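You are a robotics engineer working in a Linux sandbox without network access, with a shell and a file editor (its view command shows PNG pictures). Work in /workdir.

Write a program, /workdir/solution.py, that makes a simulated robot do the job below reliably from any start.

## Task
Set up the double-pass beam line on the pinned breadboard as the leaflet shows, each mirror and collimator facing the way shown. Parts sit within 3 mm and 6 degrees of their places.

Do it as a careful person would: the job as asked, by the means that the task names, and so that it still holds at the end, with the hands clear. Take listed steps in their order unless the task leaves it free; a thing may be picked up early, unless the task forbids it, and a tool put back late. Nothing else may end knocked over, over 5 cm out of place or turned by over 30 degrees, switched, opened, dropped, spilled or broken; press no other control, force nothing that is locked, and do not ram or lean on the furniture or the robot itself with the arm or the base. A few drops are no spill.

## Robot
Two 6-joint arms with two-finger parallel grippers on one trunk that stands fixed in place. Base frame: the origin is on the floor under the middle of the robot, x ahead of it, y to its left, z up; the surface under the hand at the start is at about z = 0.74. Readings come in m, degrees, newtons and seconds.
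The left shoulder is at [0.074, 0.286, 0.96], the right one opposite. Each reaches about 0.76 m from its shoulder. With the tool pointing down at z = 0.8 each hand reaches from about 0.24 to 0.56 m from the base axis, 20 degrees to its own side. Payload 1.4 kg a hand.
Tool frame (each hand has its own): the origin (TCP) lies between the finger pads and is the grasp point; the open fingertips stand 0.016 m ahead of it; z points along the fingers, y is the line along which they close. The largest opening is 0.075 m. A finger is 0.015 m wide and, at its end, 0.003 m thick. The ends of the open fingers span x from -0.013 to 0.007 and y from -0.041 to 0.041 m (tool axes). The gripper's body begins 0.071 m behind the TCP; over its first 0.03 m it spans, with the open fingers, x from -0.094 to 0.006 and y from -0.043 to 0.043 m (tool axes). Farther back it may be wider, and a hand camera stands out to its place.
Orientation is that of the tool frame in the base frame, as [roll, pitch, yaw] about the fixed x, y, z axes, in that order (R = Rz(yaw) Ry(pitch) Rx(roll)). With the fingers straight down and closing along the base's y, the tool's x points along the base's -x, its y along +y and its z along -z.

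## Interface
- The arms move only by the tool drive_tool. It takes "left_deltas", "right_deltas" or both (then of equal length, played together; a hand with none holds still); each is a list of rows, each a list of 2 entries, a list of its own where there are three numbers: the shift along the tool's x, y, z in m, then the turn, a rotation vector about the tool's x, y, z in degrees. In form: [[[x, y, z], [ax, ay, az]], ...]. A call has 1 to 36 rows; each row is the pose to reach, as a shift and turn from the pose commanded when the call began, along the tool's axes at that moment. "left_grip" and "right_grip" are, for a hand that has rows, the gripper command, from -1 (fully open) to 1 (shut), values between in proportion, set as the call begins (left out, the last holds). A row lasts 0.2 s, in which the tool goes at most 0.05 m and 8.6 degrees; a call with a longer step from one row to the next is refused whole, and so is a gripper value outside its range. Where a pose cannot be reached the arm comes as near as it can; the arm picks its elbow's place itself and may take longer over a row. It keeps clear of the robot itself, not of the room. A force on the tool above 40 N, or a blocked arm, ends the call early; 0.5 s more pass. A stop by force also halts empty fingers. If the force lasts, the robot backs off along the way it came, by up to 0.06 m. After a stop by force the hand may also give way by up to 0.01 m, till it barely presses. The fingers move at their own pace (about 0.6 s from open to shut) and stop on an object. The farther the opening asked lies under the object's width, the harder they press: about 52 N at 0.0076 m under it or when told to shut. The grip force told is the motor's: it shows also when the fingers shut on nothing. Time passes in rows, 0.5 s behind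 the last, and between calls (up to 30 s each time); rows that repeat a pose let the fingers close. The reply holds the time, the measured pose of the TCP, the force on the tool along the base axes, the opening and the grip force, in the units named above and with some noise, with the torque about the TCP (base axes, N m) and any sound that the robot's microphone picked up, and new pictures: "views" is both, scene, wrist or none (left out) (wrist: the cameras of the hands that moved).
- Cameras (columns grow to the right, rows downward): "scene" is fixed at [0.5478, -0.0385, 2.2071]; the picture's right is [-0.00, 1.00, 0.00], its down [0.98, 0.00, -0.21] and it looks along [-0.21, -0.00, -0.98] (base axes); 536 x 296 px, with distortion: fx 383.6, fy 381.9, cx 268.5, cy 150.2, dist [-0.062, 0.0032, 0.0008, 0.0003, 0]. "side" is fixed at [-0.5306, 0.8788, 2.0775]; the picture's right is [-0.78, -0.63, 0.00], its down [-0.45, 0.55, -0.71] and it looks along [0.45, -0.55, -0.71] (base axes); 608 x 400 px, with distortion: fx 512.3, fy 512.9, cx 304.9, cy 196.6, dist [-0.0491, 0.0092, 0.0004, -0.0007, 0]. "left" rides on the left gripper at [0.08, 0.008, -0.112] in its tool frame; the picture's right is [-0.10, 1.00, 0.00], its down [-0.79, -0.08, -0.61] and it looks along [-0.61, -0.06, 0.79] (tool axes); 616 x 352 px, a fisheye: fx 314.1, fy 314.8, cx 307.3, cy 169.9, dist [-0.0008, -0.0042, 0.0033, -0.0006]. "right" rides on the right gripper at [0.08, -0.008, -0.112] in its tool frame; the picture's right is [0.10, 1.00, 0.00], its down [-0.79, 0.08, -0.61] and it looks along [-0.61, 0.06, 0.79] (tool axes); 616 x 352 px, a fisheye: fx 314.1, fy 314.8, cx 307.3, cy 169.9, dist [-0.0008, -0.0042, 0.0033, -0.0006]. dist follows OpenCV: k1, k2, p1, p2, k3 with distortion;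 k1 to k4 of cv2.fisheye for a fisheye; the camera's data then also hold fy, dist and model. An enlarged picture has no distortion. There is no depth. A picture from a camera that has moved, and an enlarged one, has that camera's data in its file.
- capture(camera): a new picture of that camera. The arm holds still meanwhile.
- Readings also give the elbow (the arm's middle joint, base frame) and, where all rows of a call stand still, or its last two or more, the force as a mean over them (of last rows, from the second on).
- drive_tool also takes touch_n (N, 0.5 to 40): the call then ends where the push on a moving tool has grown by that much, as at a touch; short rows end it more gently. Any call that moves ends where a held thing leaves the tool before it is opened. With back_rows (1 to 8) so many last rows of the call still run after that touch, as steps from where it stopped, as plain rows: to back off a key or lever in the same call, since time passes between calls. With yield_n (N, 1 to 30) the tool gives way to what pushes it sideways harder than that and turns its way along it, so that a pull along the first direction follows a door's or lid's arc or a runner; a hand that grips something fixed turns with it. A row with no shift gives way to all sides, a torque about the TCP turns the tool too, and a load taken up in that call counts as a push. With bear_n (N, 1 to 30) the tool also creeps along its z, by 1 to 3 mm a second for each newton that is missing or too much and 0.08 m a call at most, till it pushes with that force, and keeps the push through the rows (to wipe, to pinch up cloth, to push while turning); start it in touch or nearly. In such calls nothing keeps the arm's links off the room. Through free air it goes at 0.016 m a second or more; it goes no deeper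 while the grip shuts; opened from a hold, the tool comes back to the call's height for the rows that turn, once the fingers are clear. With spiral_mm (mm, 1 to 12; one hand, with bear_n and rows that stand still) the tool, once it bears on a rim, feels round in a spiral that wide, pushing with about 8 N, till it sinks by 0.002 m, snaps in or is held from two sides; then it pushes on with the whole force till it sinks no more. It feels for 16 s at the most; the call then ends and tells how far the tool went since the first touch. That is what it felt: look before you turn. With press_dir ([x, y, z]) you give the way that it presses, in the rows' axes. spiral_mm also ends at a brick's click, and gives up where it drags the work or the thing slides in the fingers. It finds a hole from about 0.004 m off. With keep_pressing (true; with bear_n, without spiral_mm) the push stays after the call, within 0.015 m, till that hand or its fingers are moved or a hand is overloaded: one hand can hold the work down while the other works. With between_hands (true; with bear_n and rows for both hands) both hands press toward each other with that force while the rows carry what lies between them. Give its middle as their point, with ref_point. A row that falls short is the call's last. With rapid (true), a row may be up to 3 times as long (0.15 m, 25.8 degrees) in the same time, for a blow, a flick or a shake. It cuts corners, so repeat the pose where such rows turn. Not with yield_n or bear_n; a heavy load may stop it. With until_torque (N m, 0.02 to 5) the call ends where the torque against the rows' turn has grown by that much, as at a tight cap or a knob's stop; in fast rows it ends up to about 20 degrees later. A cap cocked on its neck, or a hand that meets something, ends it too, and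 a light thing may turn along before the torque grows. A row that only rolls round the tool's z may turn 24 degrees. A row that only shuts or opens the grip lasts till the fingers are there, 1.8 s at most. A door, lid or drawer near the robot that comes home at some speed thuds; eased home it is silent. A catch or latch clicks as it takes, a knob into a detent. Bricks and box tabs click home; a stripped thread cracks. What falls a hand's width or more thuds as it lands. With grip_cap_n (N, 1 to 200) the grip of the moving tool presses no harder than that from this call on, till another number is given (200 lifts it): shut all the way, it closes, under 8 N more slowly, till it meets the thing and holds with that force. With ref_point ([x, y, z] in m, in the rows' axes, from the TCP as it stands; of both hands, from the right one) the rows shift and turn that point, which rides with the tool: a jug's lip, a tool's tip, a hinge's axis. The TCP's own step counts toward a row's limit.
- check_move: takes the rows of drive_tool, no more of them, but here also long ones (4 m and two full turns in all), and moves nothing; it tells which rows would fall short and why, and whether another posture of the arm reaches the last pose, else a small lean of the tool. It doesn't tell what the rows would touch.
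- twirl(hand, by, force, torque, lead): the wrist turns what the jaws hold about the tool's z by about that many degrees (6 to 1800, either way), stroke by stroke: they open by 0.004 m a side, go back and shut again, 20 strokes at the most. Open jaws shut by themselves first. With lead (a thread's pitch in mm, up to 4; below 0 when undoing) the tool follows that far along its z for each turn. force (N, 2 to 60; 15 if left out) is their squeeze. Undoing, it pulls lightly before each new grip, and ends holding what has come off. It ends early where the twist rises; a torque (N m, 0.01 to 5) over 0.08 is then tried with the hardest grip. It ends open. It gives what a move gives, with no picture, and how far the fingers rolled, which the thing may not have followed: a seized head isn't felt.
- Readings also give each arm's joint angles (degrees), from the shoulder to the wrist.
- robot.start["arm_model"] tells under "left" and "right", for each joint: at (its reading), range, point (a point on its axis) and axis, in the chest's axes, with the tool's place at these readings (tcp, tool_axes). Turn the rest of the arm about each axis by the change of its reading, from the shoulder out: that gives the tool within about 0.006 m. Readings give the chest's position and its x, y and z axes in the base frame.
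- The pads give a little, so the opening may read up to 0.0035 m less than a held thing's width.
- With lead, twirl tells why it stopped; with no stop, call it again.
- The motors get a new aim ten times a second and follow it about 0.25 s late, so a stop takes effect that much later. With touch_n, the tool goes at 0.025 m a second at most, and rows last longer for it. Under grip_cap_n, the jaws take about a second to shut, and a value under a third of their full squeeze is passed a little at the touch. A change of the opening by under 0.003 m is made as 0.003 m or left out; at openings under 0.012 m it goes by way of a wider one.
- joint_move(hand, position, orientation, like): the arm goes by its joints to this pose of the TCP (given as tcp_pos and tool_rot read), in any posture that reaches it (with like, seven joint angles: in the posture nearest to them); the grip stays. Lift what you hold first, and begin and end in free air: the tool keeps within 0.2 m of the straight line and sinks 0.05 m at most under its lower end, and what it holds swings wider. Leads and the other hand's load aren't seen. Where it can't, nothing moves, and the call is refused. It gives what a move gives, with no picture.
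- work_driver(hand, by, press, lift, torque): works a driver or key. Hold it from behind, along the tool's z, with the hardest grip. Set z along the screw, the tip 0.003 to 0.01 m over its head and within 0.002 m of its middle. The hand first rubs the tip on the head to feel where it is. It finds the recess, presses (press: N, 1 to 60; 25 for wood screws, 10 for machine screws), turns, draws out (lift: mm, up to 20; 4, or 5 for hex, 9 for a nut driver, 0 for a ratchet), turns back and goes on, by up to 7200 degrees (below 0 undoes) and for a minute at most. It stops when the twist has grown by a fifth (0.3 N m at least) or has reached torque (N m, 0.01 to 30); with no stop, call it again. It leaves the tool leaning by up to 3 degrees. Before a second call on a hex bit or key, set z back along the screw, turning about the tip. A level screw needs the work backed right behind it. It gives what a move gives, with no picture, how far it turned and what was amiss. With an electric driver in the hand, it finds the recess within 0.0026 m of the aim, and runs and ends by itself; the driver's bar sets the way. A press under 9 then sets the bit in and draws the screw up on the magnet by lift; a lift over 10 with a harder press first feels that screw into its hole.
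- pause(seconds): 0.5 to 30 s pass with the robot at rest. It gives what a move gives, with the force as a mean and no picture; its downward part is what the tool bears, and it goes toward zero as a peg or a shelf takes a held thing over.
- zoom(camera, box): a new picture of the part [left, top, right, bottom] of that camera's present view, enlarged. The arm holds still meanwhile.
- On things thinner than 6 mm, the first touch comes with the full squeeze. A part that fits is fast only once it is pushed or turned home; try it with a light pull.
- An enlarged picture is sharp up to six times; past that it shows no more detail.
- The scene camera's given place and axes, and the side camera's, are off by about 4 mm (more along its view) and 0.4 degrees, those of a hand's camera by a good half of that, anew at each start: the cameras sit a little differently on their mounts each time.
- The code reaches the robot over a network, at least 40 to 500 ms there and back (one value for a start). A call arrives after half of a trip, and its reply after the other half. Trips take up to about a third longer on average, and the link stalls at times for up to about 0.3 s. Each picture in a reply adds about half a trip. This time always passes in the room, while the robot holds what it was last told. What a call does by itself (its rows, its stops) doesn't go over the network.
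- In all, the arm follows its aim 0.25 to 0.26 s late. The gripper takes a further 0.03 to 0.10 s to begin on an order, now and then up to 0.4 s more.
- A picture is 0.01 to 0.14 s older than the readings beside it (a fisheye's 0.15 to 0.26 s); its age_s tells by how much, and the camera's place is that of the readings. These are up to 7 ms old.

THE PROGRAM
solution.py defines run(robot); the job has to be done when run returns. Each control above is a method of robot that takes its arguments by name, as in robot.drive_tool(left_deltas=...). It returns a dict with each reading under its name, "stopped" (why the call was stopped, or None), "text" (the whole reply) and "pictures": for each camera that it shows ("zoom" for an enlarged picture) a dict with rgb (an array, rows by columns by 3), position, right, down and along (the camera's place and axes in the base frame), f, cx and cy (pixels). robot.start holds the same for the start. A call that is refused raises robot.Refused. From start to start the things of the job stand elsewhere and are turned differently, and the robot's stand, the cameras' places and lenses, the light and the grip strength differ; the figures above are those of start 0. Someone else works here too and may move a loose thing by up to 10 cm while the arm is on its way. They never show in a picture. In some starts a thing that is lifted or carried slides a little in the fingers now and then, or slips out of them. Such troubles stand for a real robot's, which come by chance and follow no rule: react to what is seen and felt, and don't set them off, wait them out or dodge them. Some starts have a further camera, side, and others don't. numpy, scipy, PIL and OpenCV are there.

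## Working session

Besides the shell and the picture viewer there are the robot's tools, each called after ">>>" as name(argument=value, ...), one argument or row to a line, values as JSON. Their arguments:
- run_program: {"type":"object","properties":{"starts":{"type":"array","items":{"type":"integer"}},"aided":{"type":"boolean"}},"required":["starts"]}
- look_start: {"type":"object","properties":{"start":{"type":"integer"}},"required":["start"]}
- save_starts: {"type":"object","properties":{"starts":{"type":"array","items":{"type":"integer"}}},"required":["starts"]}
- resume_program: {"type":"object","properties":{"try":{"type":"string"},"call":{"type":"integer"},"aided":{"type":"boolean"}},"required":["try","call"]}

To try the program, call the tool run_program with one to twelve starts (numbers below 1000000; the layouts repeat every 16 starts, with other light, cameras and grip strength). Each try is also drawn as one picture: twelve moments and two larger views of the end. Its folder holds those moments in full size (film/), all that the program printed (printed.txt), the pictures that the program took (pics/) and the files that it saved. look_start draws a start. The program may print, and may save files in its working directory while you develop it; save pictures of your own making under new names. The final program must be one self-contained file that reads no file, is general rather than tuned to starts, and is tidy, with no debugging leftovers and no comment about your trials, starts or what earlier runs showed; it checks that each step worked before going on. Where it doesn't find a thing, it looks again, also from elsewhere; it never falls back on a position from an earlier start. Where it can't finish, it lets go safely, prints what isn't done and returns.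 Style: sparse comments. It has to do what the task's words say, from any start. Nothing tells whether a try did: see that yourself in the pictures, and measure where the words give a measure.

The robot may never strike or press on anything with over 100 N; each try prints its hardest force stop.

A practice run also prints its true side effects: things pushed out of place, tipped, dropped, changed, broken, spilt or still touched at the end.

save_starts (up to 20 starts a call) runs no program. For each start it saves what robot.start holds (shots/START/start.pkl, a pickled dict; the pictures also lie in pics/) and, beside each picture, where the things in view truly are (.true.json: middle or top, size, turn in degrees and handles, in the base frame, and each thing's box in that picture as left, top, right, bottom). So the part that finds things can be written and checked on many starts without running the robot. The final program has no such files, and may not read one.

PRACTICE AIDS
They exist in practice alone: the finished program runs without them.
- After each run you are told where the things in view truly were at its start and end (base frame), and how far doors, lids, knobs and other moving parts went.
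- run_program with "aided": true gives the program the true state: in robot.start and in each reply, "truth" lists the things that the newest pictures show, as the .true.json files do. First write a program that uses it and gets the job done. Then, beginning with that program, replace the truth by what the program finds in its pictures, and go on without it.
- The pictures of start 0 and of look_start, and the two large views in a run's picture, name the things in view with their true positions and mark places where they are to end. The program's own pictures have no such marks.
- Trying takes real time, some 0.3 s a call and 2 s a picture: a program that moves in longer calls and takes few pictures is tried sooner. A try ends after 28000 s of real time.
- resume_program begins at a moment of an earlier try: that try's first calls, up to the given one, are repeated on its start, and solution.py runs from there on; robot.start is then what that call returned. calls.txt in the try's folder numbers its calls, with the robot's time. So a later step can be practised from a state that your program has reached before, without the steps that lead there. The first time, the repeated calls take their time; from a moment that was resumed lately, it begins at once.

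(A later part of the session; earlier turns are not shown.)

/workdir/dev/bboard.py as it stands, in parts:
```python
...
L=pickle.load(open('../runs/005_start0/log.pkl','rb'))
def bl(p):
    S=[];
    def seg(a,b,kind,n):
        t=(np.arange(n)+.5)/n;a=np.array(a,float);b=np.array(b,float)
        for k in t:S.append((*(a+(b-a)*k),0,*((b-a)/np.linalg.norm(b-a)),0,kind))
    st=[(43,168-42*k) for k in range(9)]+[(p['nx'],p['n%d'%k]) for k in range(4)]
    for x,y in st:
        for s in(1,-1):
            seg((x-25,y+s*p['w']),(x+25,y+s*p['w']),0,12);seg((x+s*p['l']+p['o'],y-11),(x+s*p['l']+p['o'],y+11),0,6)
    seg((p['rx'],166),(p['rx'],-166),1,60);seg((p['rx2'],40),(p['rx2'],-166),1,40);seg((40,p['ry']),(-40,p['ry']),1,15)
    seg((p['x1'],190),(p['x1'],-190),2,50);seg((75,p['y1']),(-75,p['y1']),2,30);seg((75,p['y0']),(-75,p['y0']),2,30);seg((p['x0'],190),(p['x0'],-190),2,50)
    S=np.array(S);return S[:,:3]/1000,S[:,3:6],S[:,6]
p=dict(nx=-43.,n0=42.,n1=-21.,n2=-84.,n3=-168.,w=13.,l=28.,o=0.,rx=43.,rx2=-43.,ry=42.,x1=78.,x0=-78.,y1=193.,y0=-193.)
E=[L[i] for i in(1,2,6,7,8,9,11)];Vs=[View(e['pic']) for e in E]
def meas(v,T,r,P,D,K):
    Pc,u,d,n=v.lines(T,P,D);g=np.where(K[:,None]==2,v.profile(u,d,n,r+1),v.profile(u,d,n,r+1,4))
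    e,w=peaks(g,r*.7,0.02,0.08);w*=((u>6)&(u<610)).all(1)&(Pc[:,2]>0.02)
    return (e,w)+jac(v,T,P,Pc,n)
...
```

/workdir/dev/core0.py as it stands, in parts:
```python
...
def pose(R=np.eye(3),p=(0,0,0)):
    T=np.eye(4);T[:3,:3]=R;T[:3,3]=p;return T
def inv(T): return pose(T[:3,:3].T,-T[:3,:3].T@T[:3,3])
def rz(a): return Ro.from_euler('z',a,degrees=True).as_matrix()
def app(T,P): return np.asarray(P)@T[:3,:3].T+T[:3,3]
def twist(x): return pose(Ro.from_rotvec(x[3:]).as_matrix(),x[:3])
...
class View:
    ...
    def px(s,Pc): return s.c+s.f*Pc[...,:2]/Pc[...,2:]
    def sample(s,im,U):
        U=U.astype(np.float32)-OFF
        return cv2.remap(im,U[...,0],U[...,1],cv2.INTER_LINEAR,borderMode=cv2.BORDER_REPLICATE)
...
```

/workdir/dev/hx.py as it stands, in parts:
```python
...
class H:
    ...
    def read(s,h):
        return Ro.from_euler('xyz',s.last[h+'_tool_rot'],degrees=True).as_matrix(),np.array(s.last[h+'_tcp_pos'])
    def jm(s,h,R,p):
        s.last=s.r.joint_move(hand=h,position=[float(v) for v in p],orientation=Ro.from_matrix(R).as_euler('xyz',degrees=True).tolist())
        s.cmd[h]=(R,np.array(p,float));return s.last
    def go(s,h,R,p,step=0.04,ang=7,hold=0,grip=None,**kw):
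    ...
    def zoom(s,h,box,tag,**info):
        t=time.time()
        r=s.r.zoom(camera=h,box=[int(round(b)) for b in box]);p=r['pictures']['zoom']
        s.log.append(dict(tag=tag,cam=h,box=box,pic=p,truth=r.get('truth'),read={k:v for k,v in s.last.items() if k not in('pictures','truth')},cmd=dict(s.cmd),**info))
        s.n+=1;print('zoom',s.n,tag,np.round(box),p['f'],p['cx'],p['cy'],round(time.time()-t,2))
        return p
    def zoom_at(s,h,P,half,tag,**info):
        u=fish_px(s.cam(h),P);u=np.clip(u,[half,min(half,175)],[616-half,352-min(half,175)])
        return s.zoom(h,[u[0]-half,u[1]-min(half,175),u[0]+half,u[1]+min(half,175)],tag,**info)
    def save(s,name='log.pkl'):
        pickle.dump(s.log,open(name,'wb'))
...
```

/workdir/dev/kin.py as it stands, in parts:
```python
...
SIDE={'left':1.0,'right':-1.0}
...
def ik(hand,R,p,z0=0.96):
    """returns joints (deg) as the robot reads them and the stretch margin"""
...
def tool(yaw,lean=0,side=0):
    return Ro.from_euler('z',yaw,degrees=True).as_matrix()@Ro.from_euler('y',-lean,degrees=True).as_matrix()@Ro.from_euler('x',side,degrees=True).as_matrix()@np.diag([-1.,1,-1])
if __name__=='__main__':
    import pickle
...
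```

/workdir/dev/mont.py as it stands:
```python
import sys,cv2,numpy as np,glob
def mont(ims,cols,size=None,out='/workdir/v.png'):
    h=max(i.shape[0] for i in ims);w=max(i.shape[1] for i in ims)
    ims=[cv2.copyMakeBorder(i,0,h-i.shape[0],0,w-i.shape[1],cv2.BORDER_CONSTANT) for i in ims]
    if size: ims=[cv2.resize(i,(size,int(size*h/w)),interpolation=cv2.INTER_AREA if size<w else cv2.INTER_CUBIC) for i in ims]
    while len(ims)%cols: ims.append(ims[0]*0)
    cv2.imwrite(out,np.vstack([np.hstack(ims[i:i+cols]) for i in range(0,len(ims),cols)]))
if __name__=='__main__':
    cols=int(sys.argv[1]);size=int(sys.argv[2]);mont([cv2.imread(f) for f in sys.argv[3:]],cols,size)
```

```bash
cd /workdir/dev; sed -i "s/s.n+=1;print.*/s.n+=1/" hx.py; cat > an1.py <<'E'
import pickle,sys
from core0 import *
from kin import *
src=open('bboard.py').read();exec(src[src.index('def bl(p)'):src.index('p=dict(nx')]);exec(src[src.index('def meas'):src.index('Ts=[]')])
p=dict(nx=-43.,n0=42.,n1=-21.,n2=-84.,n3=-168.,w=12.86,l=27.86,o=0.,rx=43.,rx2=-43.,ry=42.,x1=79.,x0=-79.,y1=194.,y0=-194.)
P,D,K=bl(p)
def locate(v,T,search=True):
    if search:
        g=v.im[...,0];m=cv2.GaussianBlur(np.clip(g-cv2.medianBlur((g*200).astype(np.uint8),15)/200,0,.1).astype(np.float32),(0,0),2.5);best=(-1,)
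        m=m*(cv2.medianBlur((g*200).astype(np.uint8),15)<135)
        sh=np.stack(np.meshgrid(np.arange(-60,61,3),np.arange(-60,61,3)),-1).reshape(-1,1,2)
        for a in(-3,0,3):
          for b in(-3,0,3):
            for c in(-3,-1.5,0,1.5,3):
                T1=T@pose(Ro.from_rotvec([a,b,c],degrees=True).as_matrix());Pc=app(T1,P[K<2]);u=v.px(Pc);ok=((u>30)&(u<585)).all(1)&(Pc[:,2]>.02)
                s=v.sample(m.astype(np.float32),u[ok][None]+sh).sum(1)
                if s.max()>best[0]:best=(s.max(),T1,sh[s.argmax(),0],Pc[ok].mean(0))
        _,T,sft,c=best;T=pose(p=np.r_[sft*c[2]/v.f,0])@T
    for r in[14,12,10,8,6,6,4,4,3,2,2]:
        e,w,J,g=meas(v,T,r,P,D,K);x=np.zeros(6)
        for _ in range(4):
            ww=w/(1+((e-J@x)/max(0.6,r*0.3))**2)**2;x=np.linalg.solve(J.T@(J*ww[:,None])+np.diag(np.array([30,30,30,5,5,5.])**2*r),J.T@(ww*e))
        T=T@twist(x)
    return T,ww.sum()
if __name__=='__main__':
  for run in sys.argv[1:]:
    L=pickle.load(open(f'../runs/{run}/log.pkl','rb'));b=pickle.load(open(f'../runs/{run}/b.pkl','rb'));out=[]
    for e in L:
        v=View(e['pic']);T,s=locate(v,inv(v.T)@pose(p=b));out.append(dict(tag=e['tag'],h=e['cam'],cam=v.T,T=T,s=s,read=e['read'],cmd=e['cmd'][e['cam']]))
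    pickle.dump((b,out),open(f'cal_{run}.pkl','wb'));print([int(o['s']) for o in out])
E
python3 an1.py 007_start0 007_start10
cat > plot.py <<'E'
import cv2,numpy as np
COL=[(200,0,0),(0,0,220),(0,150,0),(0,140,220),(150,0,150),(100,100,0),(0,0,0)]
def plot(series,title='',w=480,h=300,dots=False):
    im=np.full((h,w,3),255,np.uint8);X=np.concatenate([np.asarray(s[0],float) for s in series]);Y=np.concatenate([np.asarray(s[1],float) for s in series])
    x0,x1,y0,y1=X.min(),X.max()+1e-9,Y.min(),Y.max()+1e-9
    f=lambda x,y:(int(50+(x-x0)/(x1-x0)*(w-60)),int(h-22-(y-y0)/(y1-y0)*(h-45)))
    for t in np.linspace(0,1,5):
        y=y0+t*(y1-y0);x=x0+t*(x1-x0);cv2.line(im,f(x0,y),f(x1,y),(225,)*3);cv2.putText(im,f'{y:.2f}',(2,f(x0,y)[1]+4),0,.38,(0,0,0));cv2.putText(im,f'{x:.2f}',(f(x,y0)[0]-22,h-6),0,.38,(0,0,0))
    for c,(xs,ys) in zip(COL,series):
        pts=[f(x,y) for x,y in zip(xs,ys)]
        for q in pts: cv2.circle(im,q,2,c,-1)
        if not dots: cv2.polylines(im,[np.array(pts)],False,c,1,cv2.LINE_AA)
    cv2.putText(im,title,(55,14),0,.45,(0,0,0));return im
E
cat > an2.py <<'E'
import pickle,sys
from core0 import *
from kin import *
from plot import plot
from mont import mont
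ims=[]
for run in ['007_start0','007_start10']:
    b,O=pickle.load(open(f'cal_{run}.pkl','rb'));O=[o for o in O if o['tag']=='step'];h='right'
    tcp=lambda o:pose(Ro.from_euler('xyz',o['read'][h+'_tool_rot'],degrees=True).as_matrix(),o['read'][h+'_tcp_pos'])
    X=np.mean([inv(tcp(o))@o['cam'] for o in O],0);print(X.round(5))
    q=lambda T:ik(h,T[:3,:3],T[:3,3])[0]
    qc=np.array([ik(h,*o['cmd'])[0] for o in O]);qr=np.array([q(o['cam']@inv(X)) for o in O]);qt=np.array([q(pose(p=b)@inv(o['T'])@inv(X)) for o in O]);qr0=np.array([q(tcp(o)) for o in O])
    t=np.arange(len(O));print(qc[0],(qt-qr)[0])
    for j in range(6): ims.append(plot([(t,qc[:,j]-qc[0,j]),(t,qr[:,j]-qc[0,j]),(t,qt[:,j]-qc[0,j]-(qt-qr)[0,j]),(t,qr0[:,j]-qc[0,j])],f'{run} j{j+1} cmd blue, read red, true green'))
mont(ims,3)
E
python3 an2.py
```

```text
[249, 249, 249, 254, 254, 255, 255, 260, 257, 258, 266, 266, 273, 278, 277, 275, 277, 277, 275, 277, 276, 275, 275, 277, 278, 276, 274, 273, 266, 264, 258, 256, 251, 246, 242, 243, 239, 237, 231, 233, 229, 219, 220, 217, 215, 216, 215, 214, 215, 224, 229, 229, 229, 286, 367, 540, 503, 450, 249, 329, 351, 368, 440, 393, 397, 389, 507, 465, 418, 342, 353, 449, 431, 344, 471, 451, 464, 410, 315, 299, 436, 405, 429, 397, 468, 352, 277, 439, 475, 511, 363, 473, 450, 419, 382, 452, 485, 469, 513, 374, 421, 366, 493, 470, 350, 363, 352, 219, 448, 501, 489, 468, 377]
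[254, 256, 249, 249, 246, 246, 249, 248, 252, 250, 251, 258, 267, 264, 269, 266, 267, 265, 267, 266, 268, 266, 267, 265, 266, 265, 264, 264, 262, 258, 255, 248, 244, 241, 233, 233, 230, 227, 229, 225, 224, 217, 215, 214, 214, 213, 213, 211, 216, 218, 218, 220, 220, 363, 511, 446, 342, 309, 432, 230, 411, 354, 465, 441, 486, 420, 299, 460, 437, 465, 277, 415, 393, 412, 344, 348, 411, 464, 371, 392, 249, 311, 263, 457, 441, 487, 503, 358, 449, 461, 446, 392, 375, 375, 500, 473, 461, 523, 264, 348, 441, 352, 404, 364, 416, 468, 418, 393, 372, 309, 484, 368, 353]
[[ 0.097 -0.786 -0.61   0.08 ]
 [ 0.995  0.077  0.06  -0.008]
 [-0.001 -0.613  0.79  -0.112]
 [ 0.     0.     0.     1.   ]]
[22.547 39.144 83.323 43.634 95.696 21.853] [ 2.843 -2.153  3.716 -2.613  2.425  2.286]
[[ 0.098 -0.786 -0.61   0.079]
 [ 0.995  0.078  0.059 -0.008]
 [ 0.001 -0.613  0.79  -0.112]
 [ 0.     0.     0.     1.   ]]
[36.911 40.998 80.029 46.88  98.942 35.962] [ 1.368 -1.707  4.11  -4.78  -1.817 -0.621]
```

View /workdir/v.png

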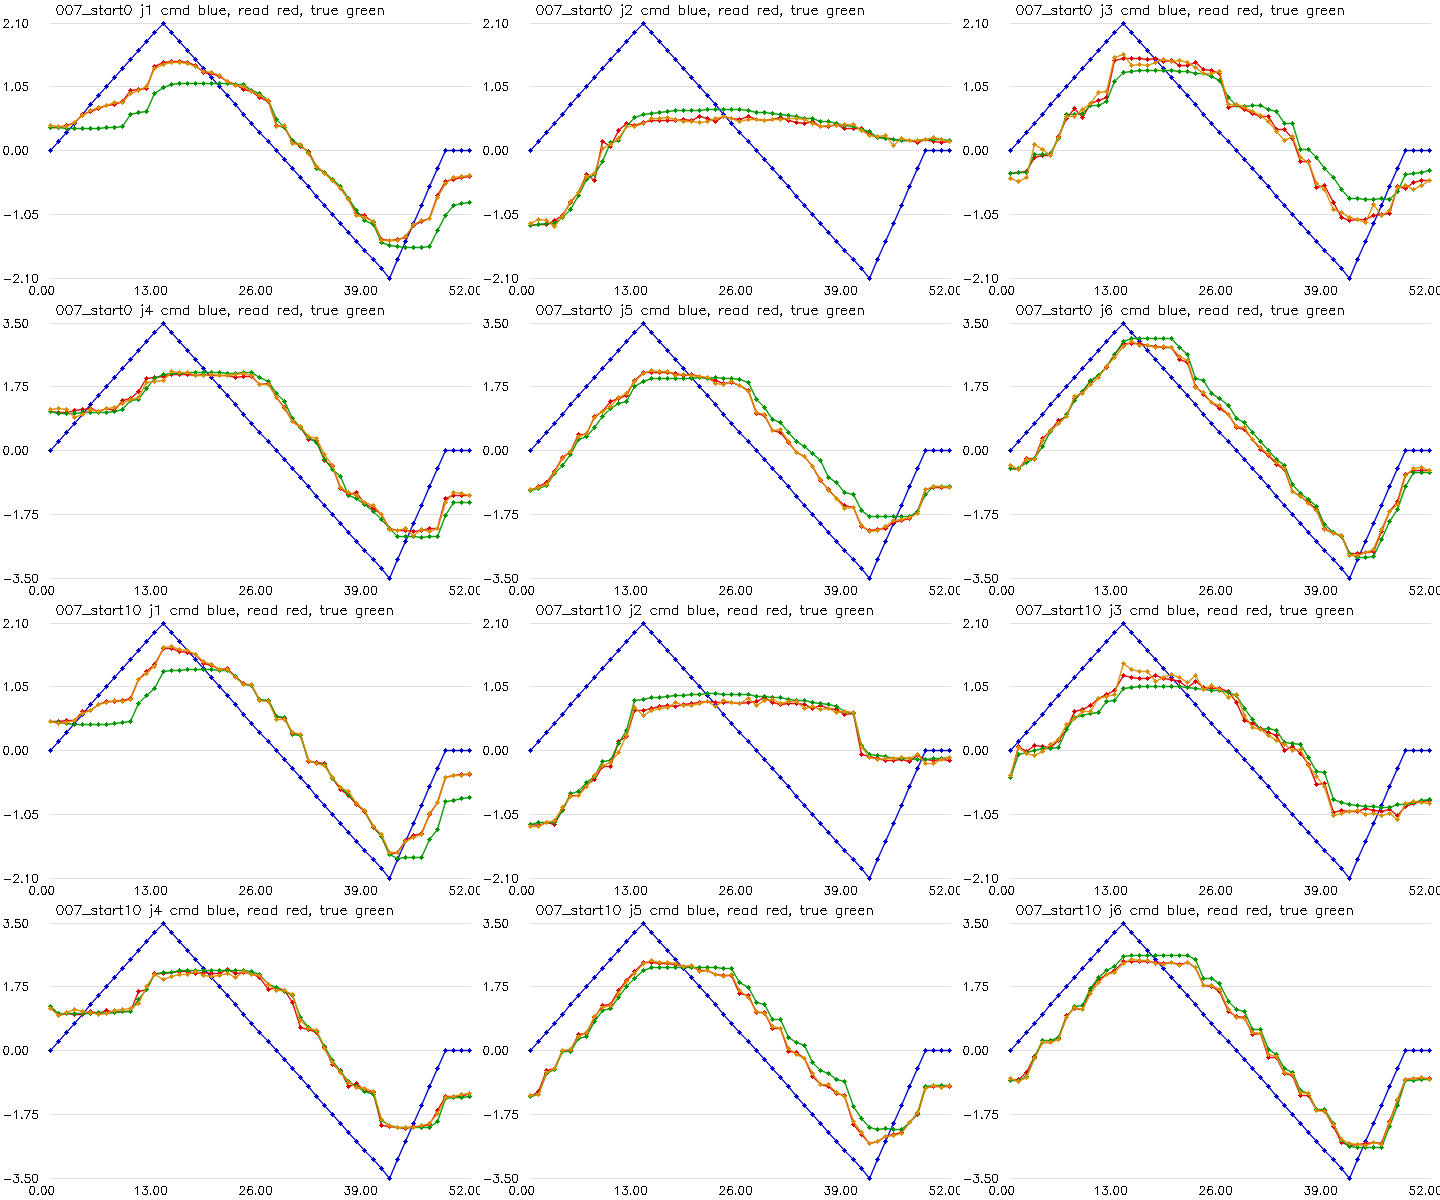

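```bash
cd /workdir/dev; cat > an3.py <<'E'
import pickle,sys
from core0 import *
from kin import *
from scipy.optimize import least_squares
def chain(hand,q,z0=0.96):
    s=SIDE[hand];q=np.radians(q);r=lambda ax,a:Ro.from_rotvec(np.eye(3)[ax]*a).as_matrix()
    P=[np.array([0.06,0.3*s,z0])];A=[np.array([0,0,-s])]
    R=r(2,-s*q[0]);P.append(P[0]+R@[0.02,0,0]);A.append(R[:,1])
    R=R@r(1,q[1]);P.append(P[1]+R@[0,0,0.264]);A.append(R[:,1])
    R=R@r(1,q[2]-np.pi/2);P.append(P[2]+R@[0.245,0,0.06]);A.append(R[:,1])
    R=R@r(1,q[3]);P.append(P[3]+R@[0.074,0,0]);A.append(s*R[:,2])
    R=R@r(2,s*(q[4]-np.pi/2));P.append(P[4]);A.append(-s*R[:,0]);R=R@r(0,-s*q[5])
    return np.array(P),np.array(A),pose(R@np.array([[0,0,1],[0,1,0],[-1,0,0.]]),P[4]+R@[0.1663,0,-0.044])
def torque(h,q):
    P,A,T=chain(h,q);M=[(1,1.4,(P[1]+P[2])/2),(2,1.0,(P[2]+P[3])/2),(3,0.45,(P[3]+P[4])/2),(4,0.35,P[4]),(5,0.7,app(T,[-0.025,0,-0.09]))]
    return np.array([sum(A[j]@np.cross(c-P[j],[0,0,-9.81*m]) for k,m,c in M if k>=j) for j in range(6)])
X0={h:pose(Ro.from_matrix(np.array([[-s*0.0975,-0.786,-0.610],[0.995,-s*0.0775,-s*0.06],[0,-0.613,0.79]])).as_matrix(),[0.08,s*0.008,-0.112]) for h,s in SIDE.items()}
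if __name__=='__main__':
  for run in ['007_start0','007_start10']:
    b,O=pickle.load(open(f'cal_{run}.pkl','rb'));O=[o for o in O if o['tag']=='cal']
    for h in SIDE:
        o=[o for o in O if o['h']==h]
        print(np.mean([inv(pose(Ro.from_euler('xyz',e['read'][h+'_tool_rot'],degrees=True).as_matrix(),e['read'][h+'_tcp_pos']))@e['cam'] for e in o],0)[:3].round(4).tolist())
    for o in O:
        T=o['cam']@inv(X0[o['h']]);o['q']=ik(o['h'],T[:3,:3],T[:3,3])[0];o['tau']=torque(o['h'],o['q']);o['lag']=ik(o['h'],*o['cmd'])[0]-o['q']
    for mode in range(3):
        def res(x):
            B=pose(rz(x[3]),b+x[:3]/1000);r=[]
            for o in O:
                y=x[4:28] if o['h']=='left' else x[28:]
                q=o['q']+y[:6]+(y[6:12]*o['tau'] if mode>0 else 0)+(y[18:24]*np.tanh(o['lag']/0.4) if mode>1 else 0)
                E=inv(chain(o['h'],q)[2]@X0[o['h']]@twist(y[12:18]*[.001,.001,.001,.01745,.01745,.01745]))@B@inv(o['T'])
                r.append(np.r_[E[:3,3]*1000,Ro.from_matrix(E[:3,:3]).as_rotvec(degrees=True)*4])
            return np.r_[np.ravel(r),x/np.r_[20,20,5,1,np.tile(np.r_[[3]*6,[1]*6,2,2,2,.3,.3,.3,[.5]*6],2)]]
        s=least_squares(res,np.zeros(52),loss='soft_l1');r=s.fun[:-52].reshape(-1,6)
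        print(run,mode,'rms',r.std(0)/[1,1,1,4,4,4],'board',b+s.x[:3]/1000,s.x[3])
        if mode:
          for y in(s.x[4:28],s.x[28:]): print('  bias',y[:6],'sag',y[6:12],'\n      cam',y[12:18],'bl',y[18:])
  print(np.array([o['tau'] for o in O]).mean(0))
  for o in O[:8]:print(o['lag'])
E
python3 an3.py
```

```text
[[-0.0976, -0.7857, -0.6108, 0.0799], [0.9952, -0.0775, -0.0593, 0.0081], [-0.0008, -0.6137, 0.7896, -0.1114]]
[[0.0976, -0.786, -0.6105, 0.0794], [0.9952, 0.0765, 0.0606, -0.0078], [-0.0009, -0.6135, 0.7897, -0.1117]]
007_start0 0 rms [3.067 1.721 4.238 0.18  0.182 0.172] board [ 0.461 -0.057  0.751] 0.4847187108456783
007_start0 1 rms [3.14  1.686 4.188 0.146 0.175 0.166] board [ 0.461 -0.057  0.751] 0.48002080316040546
  bias [-0.368  0.046 -1.579 -0.447  0.218  0.158] sag [ 0.     0.004  0.441  0.013  0.375 -0.344] 
      cam [-0.452 -0.342 -3.403 -0.218 -0.194 -0.111] bl [ 0.  0.  0. -0. -0. -0.]
  bias [ 1.294 -0.455 -1.232 -1.018  2.299  0.502] sag [0.    0.036 0.321 0.656 0.053 0.04 ] 
      cam [-1.015 -0.943 -1.579  0.168 -0.019  0.052] bl [0. 0. 0. 0. 0. 0.]
007_start0 2 rms [3.093 1.653 4.153 0.12  0.083 0.117] board [ 0.461 -0.057  0.75 ] 0.5687895701433591
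  bias [-0.419 -0.175 -0.49  -0.436  0.168  0.155] sag [-0.     0.015  0.22   0.229 -0.279 -0.156] 
      cam [-0.375 -1.267 -2.872 -0.237 -0.167 -0.102] bl [-0.267 -0.081  0.044 -0.081 -0.132 -0.099]
  bias [ 1.361 -0.183 -1.772 -1.219  2.306  0.511] sag [-0.     0.029  0.421  0.552 -0.743  0.028] 
      cam [-1.109 -0.239 -2.416  0.126 -0.027  0.049] bl [-0.243 -0.012  0.021 -0.041 -0.158 -0.072]
[[-0.0968, -0.7845, -0.6125, 0.08], [0.9953, -0.076, -0.06, 0.0077], [0.0005, -0.6154, 0.7882, -0.1112]]
[[0.0984, -0.7852, -0.6114, 0.0794], [0.9951, 0.078, 0.06, -0.0078], [0.0006, -0.6143, 0.789, -0.1115]]
007_start10 0 rms [0.831 4.033 3.631 0.154 0.166 0.175] board [0.415 0.046 0.75 ] 0.7968402940172913
007_start10 1 rms [0.833 4.01  3.639 0.122 0.164 0.174] board [0.415 0.046 0.751] 0.7773119164597412
  bias [-0.854 -0.562 -0.6   -1.179 -0.187 -1.979] sag [-0.     0.042  0.22   0.17  -0.277  0.024] 
      cam [ 1.336  0.285 -1.296 -0.237  0.036 -0.021] bl [-0. -0. -0.  0.  0.  0.]
  bias [ 0.096 -0.127 -0.639 -2.546 -2.044 -2.429] sag [-0.     0.036  0.182  0.161  0.719  0.015] 
      cam [-2.235 -0.221  3.344 -0.102  0.075  0.134] bl [0. 0. 0. 0. 0. 0.]
007_start10 2 rms [0.59  3.928 3.569 0.104 0.082 0.123] board [0.414 0.046 0.752] 0.7631609772532224
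  bias [-0.91  -0.567 -0.531 -1.059 -0.204 -2.034] sag [-0.     0.052  0.197  0.252 -0.565  0.173] 
      cam [ 1.3    0.479 -1.333 -0.299  0.017 -0.033] bl [-0.216 -0.101  0.002  0.029 -0.115 -0.092]
  bias [ 0.058  0.065 -0.815 -2.571 -2.016 -2.381] sag [0.    0.03  0.209 0.071 0.124 0.119] 
      cam [-2.175  0.691  2.438 -0.147  0.074  0.131] bl [-0.264 -0.043  0.027  0.04  -0.151 -0.043]
[ 0.     8.424  4.976  0.182  0.015 -0.001]
[-0.279 -0.098  1.163 -1.534  1.14   0.889]
[-0.417  0.422  0.898 -1.389 -1.008  1.074]
[-0.684 -0.093  0.539 -1.101 -1.46  -1.17 ]
[ 0.363  0.816  1.389 -1.671  1.212  1.201]
[ 0.23   0.421  1.21  -1.801 -1.38  -0.888]
[-0.022  1.184  1.193 -1.486  1.117  0.901]
[ 0.119  0.269  0.812 -1.414  0.899 -0.95 ]
[-0.327  1.407  0.739 -1.286 -1.004  1.029]
```

```bash
cd /workdir/dev; cat > an4.py <<'E'
from an3 import *
for run in ['007_start0','007_start10']:
    b,O=pickle.load(open(f'cal_{run}.pkl','rb'));O=[o for o in O if o['tag']=='cal']
    for o in O:
        T=o['cam']@inv(X0[o['h']]);o['q']=ik(o['h'],T[:3,:3],T[:3,3])[0];o['tau']=torque(o['h'],o['q']);o['lag']=ik(o['h'],*o['cmd'])[0]-o['q']
    for h in SIDE:
      for mode in range(2):
        def res(y,raw=False):
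            B=pose(Ro.from_rotvec(y[27:30],degrees=True).as_matrix(),b+y[24:27]/1000);r=[]
            for o in O:
                if o['h']!=h: continue
                q=o['q']+y[:6]+(y[6:12]*o['tau'])+(y[18:24]*np.tanh(o['lag']/0.4) if mode else 0)
                C=chain(o['h'],q)[2]@X0[o['h']]@twist(y[12:18]*[.001,.001,.001,.01745,.01745,.01745])@o['T']
                r.append(np.r_[(C[:3,3]-B[:3,3])*1000,Ro.from_matrix(C[:3,:3]@B[:3,:3].T).as_rotvec(degrees=True)*4])
            return np.r_[np.ravel(r),y/np.r_[[3]*6,[1]*6,2,2,2,.3,.3,.3,[.5]*6,30,30,30,1,1,1]]
        s=least_squares(res,np.zeros(30),loss='soft_l1');r=s.fun[:-30].reshape(-1,6);y=s.x
        print(run,h,mode,'rms',r.std(0)/[1,1,1,4,4,4],'board',b+y[24:27]/1000,y[27:])
        if mode: print('  bias',y[:6],'sag',y[6:12],'\n      cam',y[12:18],'bl',y[18:24])
E
python3 an4.py
```

```text
007_start0 left 0 rms [0.928 1.036 0.615 0.122 0.106 0.174] board [ 0.456 -0.06   0.751] [-0.014  0.467  0.043]
007_start0 left 1 rms [0.438 0.368 0.322 0.05  0.073 0.055] board [ 0.455 -0.059  0.749] [0.106 0.596 0.037]
  bias [ 0.035 -0.107  0.791 -0.153 -0.114  0.153] sag [ 0.     0.033 -0.055  0.354  0.413 -0.116] 
      cam [-0.231 -0.649 -3.264 -0.19  -0.188 -0.124] bl [-0.281 -0.067  0.08  -0.109 -0.156 -0.114]
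007_start0 right 0 rms [1.032 7.747 0.429 0.134 0.145 0.17 ] board [ 0.458 -0.06   0.746] [-0.078  0.998  0.335]
007_start0 right 1 rms [0.662 7.584 0.197 0.079 0.106 0.041] board [ 0.458 -0.061  0.745] [-0.048  1.182  0.16 ]
  bias [ 0.675  0.32  -0.14  -0.767  1.751  0.307] sag [0.    0.051 0.065 0.791 0.209 0.059] 
      cam [-1.273 -0.268 -2.753  0.17   0.028  0.099] bl [-0.257 -0.064 -0.02  -0.04  -0.181 -0.098]
007_start10 left 0 rms [0.96  1.118 0.316 0.105 0.098 0.184] board [0.409 0.041 0.752] [-0.218  0.562  0.022]
007_start10 left 1 rms [0.38  0.399 0.224 0.045 0.067 0.053] board [0.408 0.041 0.751] [-0.159  0.737 -0.007]
  bias [-0.236 -0.227  0.166 -0.639 -0.705 -2.004] sag [ 0.     0.049 -0.002  0.319  0.164  0.077] 
      cam [ 1.445  0.893 -1.482 -0.26  -0.014 -0.064] bl [-0.236 -0.093  0.063  0.055 -0.141 -0.087]
007_start10 right 0 rms [1.06  7.722 0.367 0.096 0.104 0.173] board [0.416 0.042 0.75 ] [0.501 0.72  0.065]
007_start10 right 1 rms [0.295 7.588 0.255 0.05  0.062 0.048] board [0.413 0.044 0.748] [0.247 1.083 0.332]
  bias [-0.587  0.414 -0.292 -2.541 -2.965 -2.395] sag [-0.     0.038  0.137  0.097  0.415  0.001] 
      cam [-2.37   0.778  2.311 -0.14   0.086  0.147] bl [-0.258 -0.041  0.004  0.039 -0.169 -0.095]
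```

```bash
cd /workdir/dev; cat > ../solution.py <<'E'
import sys; sys.path.insert(0,'/workdir/dev')
from hx import *
def run(robot):
    x=H(robot)
    park={'left':[0.3,0.45,0.95],'right':[0.3,-0.45,0.95]}
    for h in SIDE: x.jm(h,tool(0),park[h])
    P=np.array([0.36,-0.08,0.87])
    x.jm('right',tool(0),P)
    R=tool(-90,52.4);p=np.array([0.36,0.16,0.89]);print(ik('left',R,p))
    x.jm('left',R,p);x.go('left',R,p,hold=2)
    for yaw,g in [(0,-1),(90,-1),(90,1),(-60,1),(45,0)]:
        Rr=tool(yaw);Pp=P+Rr@[0.044,0,0]*(yaw!=0)
        x.go('right',Rr,Pp,hold=3,grip=g)
        x.zoom_at('left',Pp+[0,0,0.06],160,'grip');x.zoom_at('left',Pp+[0,0,0.02],60,'tip')
    x.jm('left',tool(0),park['left'])
    x.jm('right',tool(0,10),[0.42,-0.1,0.86])
    for g in [1,0.6,0.2,-0.2,-1]:
        x.go('right',*x.cmd['right'],hold=3,grip=g)
        x.zoom('right',[188,70,428,310],'fingers',width=x.last['right_width'])
    x.save()
E
```

```text
(no output)
```

>>> run_program(
  starts=[7],
)

```text
start 7: the program ran to its end; ended at 39 s after 32 calls; force stops 0; side effects: none; picture: runs/008_start7/film.png
truly, at the start (base frame, m): input collimator middle [0.486, 0.159, 0.763], turned -172.0 degrees; isolator middle [0.266, -0.239, 0.762], turned -114.0 degrees; splitter block middle [0.401, 0.23, 0.762], turned 118.0 degrees; modulator middle [0.584, -0.324, 0.766], turned -148.0 degrees; iris mount middle [0.271, 0.034, 0.767], turned 38.0 degrees; end mirror middle [0.381, 0.143, 0.763], turned 63.0 degrees; folding mirror middle [0.246, -0.413, 0.763], turned -160.0 degrees; shutter block middle [0.229, 0.166, 0.763], turned -13.0 degrees; output collimator middle [0.316, -0.152, 0.763], turned -30.0 degrees; slotted holder middle [0.286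, -0.037, 0.757], turned 82.0 degrees; slotted holder middle [0.325, 0.258, 0.757], turned 49.0 degrees; slotted holder middle [0.556, 0.223, 0.757], turned -137.0 degrees; slotted holder middle [0.289, -0.315, 0.757], turned 42.0 degrees; half-wave plate middle [0.489, -0.424, 0.77], turned -90.0 degrees; framed lens middle [0.489, -0.376, 0.77], turned -90.0 degrees; quarter-wave plate middle [0.417, -0.376, 0.77], turned -90.0 degrees
truly, at the end (base frame, m): input collimator middle [0.486, 0.159, 0.763], turned -172.0 degrees; isolator middle [0.266, -0.239, 0.762], turned -114.0 degrees; splitter block middle [0.401, 0.23, 0.762], turned 118.0 degrees; modulator middle [0.584, -0.324, 0.766], turned -148.0 degrees; iris mount middle [0.271, 0.034, 0.767], turned 38.0 degrees; end mirror middle [0.381, 0.143, 0.763], turned 63.0 degrees; folding mirror middle [0.246, -0.413, 0.763], turned -160.0 degrees; shutter block middle [0.229, 0.166, 0.763], turned -13.0 degrees; output collimator middle [0.316, -0.152, 0.763], turned -30.0 degrees; slotted holder middle [0.286, -0.037, 0.757], turned 82.0 degrees; slotted holder middle [0.325, 0.258, 0.757], turned 49.0 degrees; slotted holder middle [0.556, 0.223, 0.757], turned -137.0 degrees; slotted holder middle [0.289, -0.315, 0.757], turned 42.0 degrees; half-wave plate middle [0.489, -0.424, 0.77], turned -90.0 degrees; framed lens middle [0.489, -0.376, 0.77], turned -90.0 degrees; quarter-wave plate middle [0.417, -0.376, 0.77], turned -90.0 degrees
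(array([  6.6711,  10.7151, 121.4265,  39.2801,  38.1009, -79.1483]), np.float64(0.2114366396480628))
```

```bash
cd /workdir/dev; python3 - <<'E'
import pickle,cv2,numpy as np,glob
from mont import mont
L=pickle.load(open(sorted(glob.glob('../runs/*_start7/log.pkl'))[-1],'rb'))
ims=[cv2.rotate((255*(L[i]['pic']['rgb'][:,:,::-1]/255.)**.55).astype(np.uint8),cv2.ROTATE_180) for i in [0,1,2,3,5,6,8,9,12]]
mont(ims,3)
E
```

```text
(no output)
```

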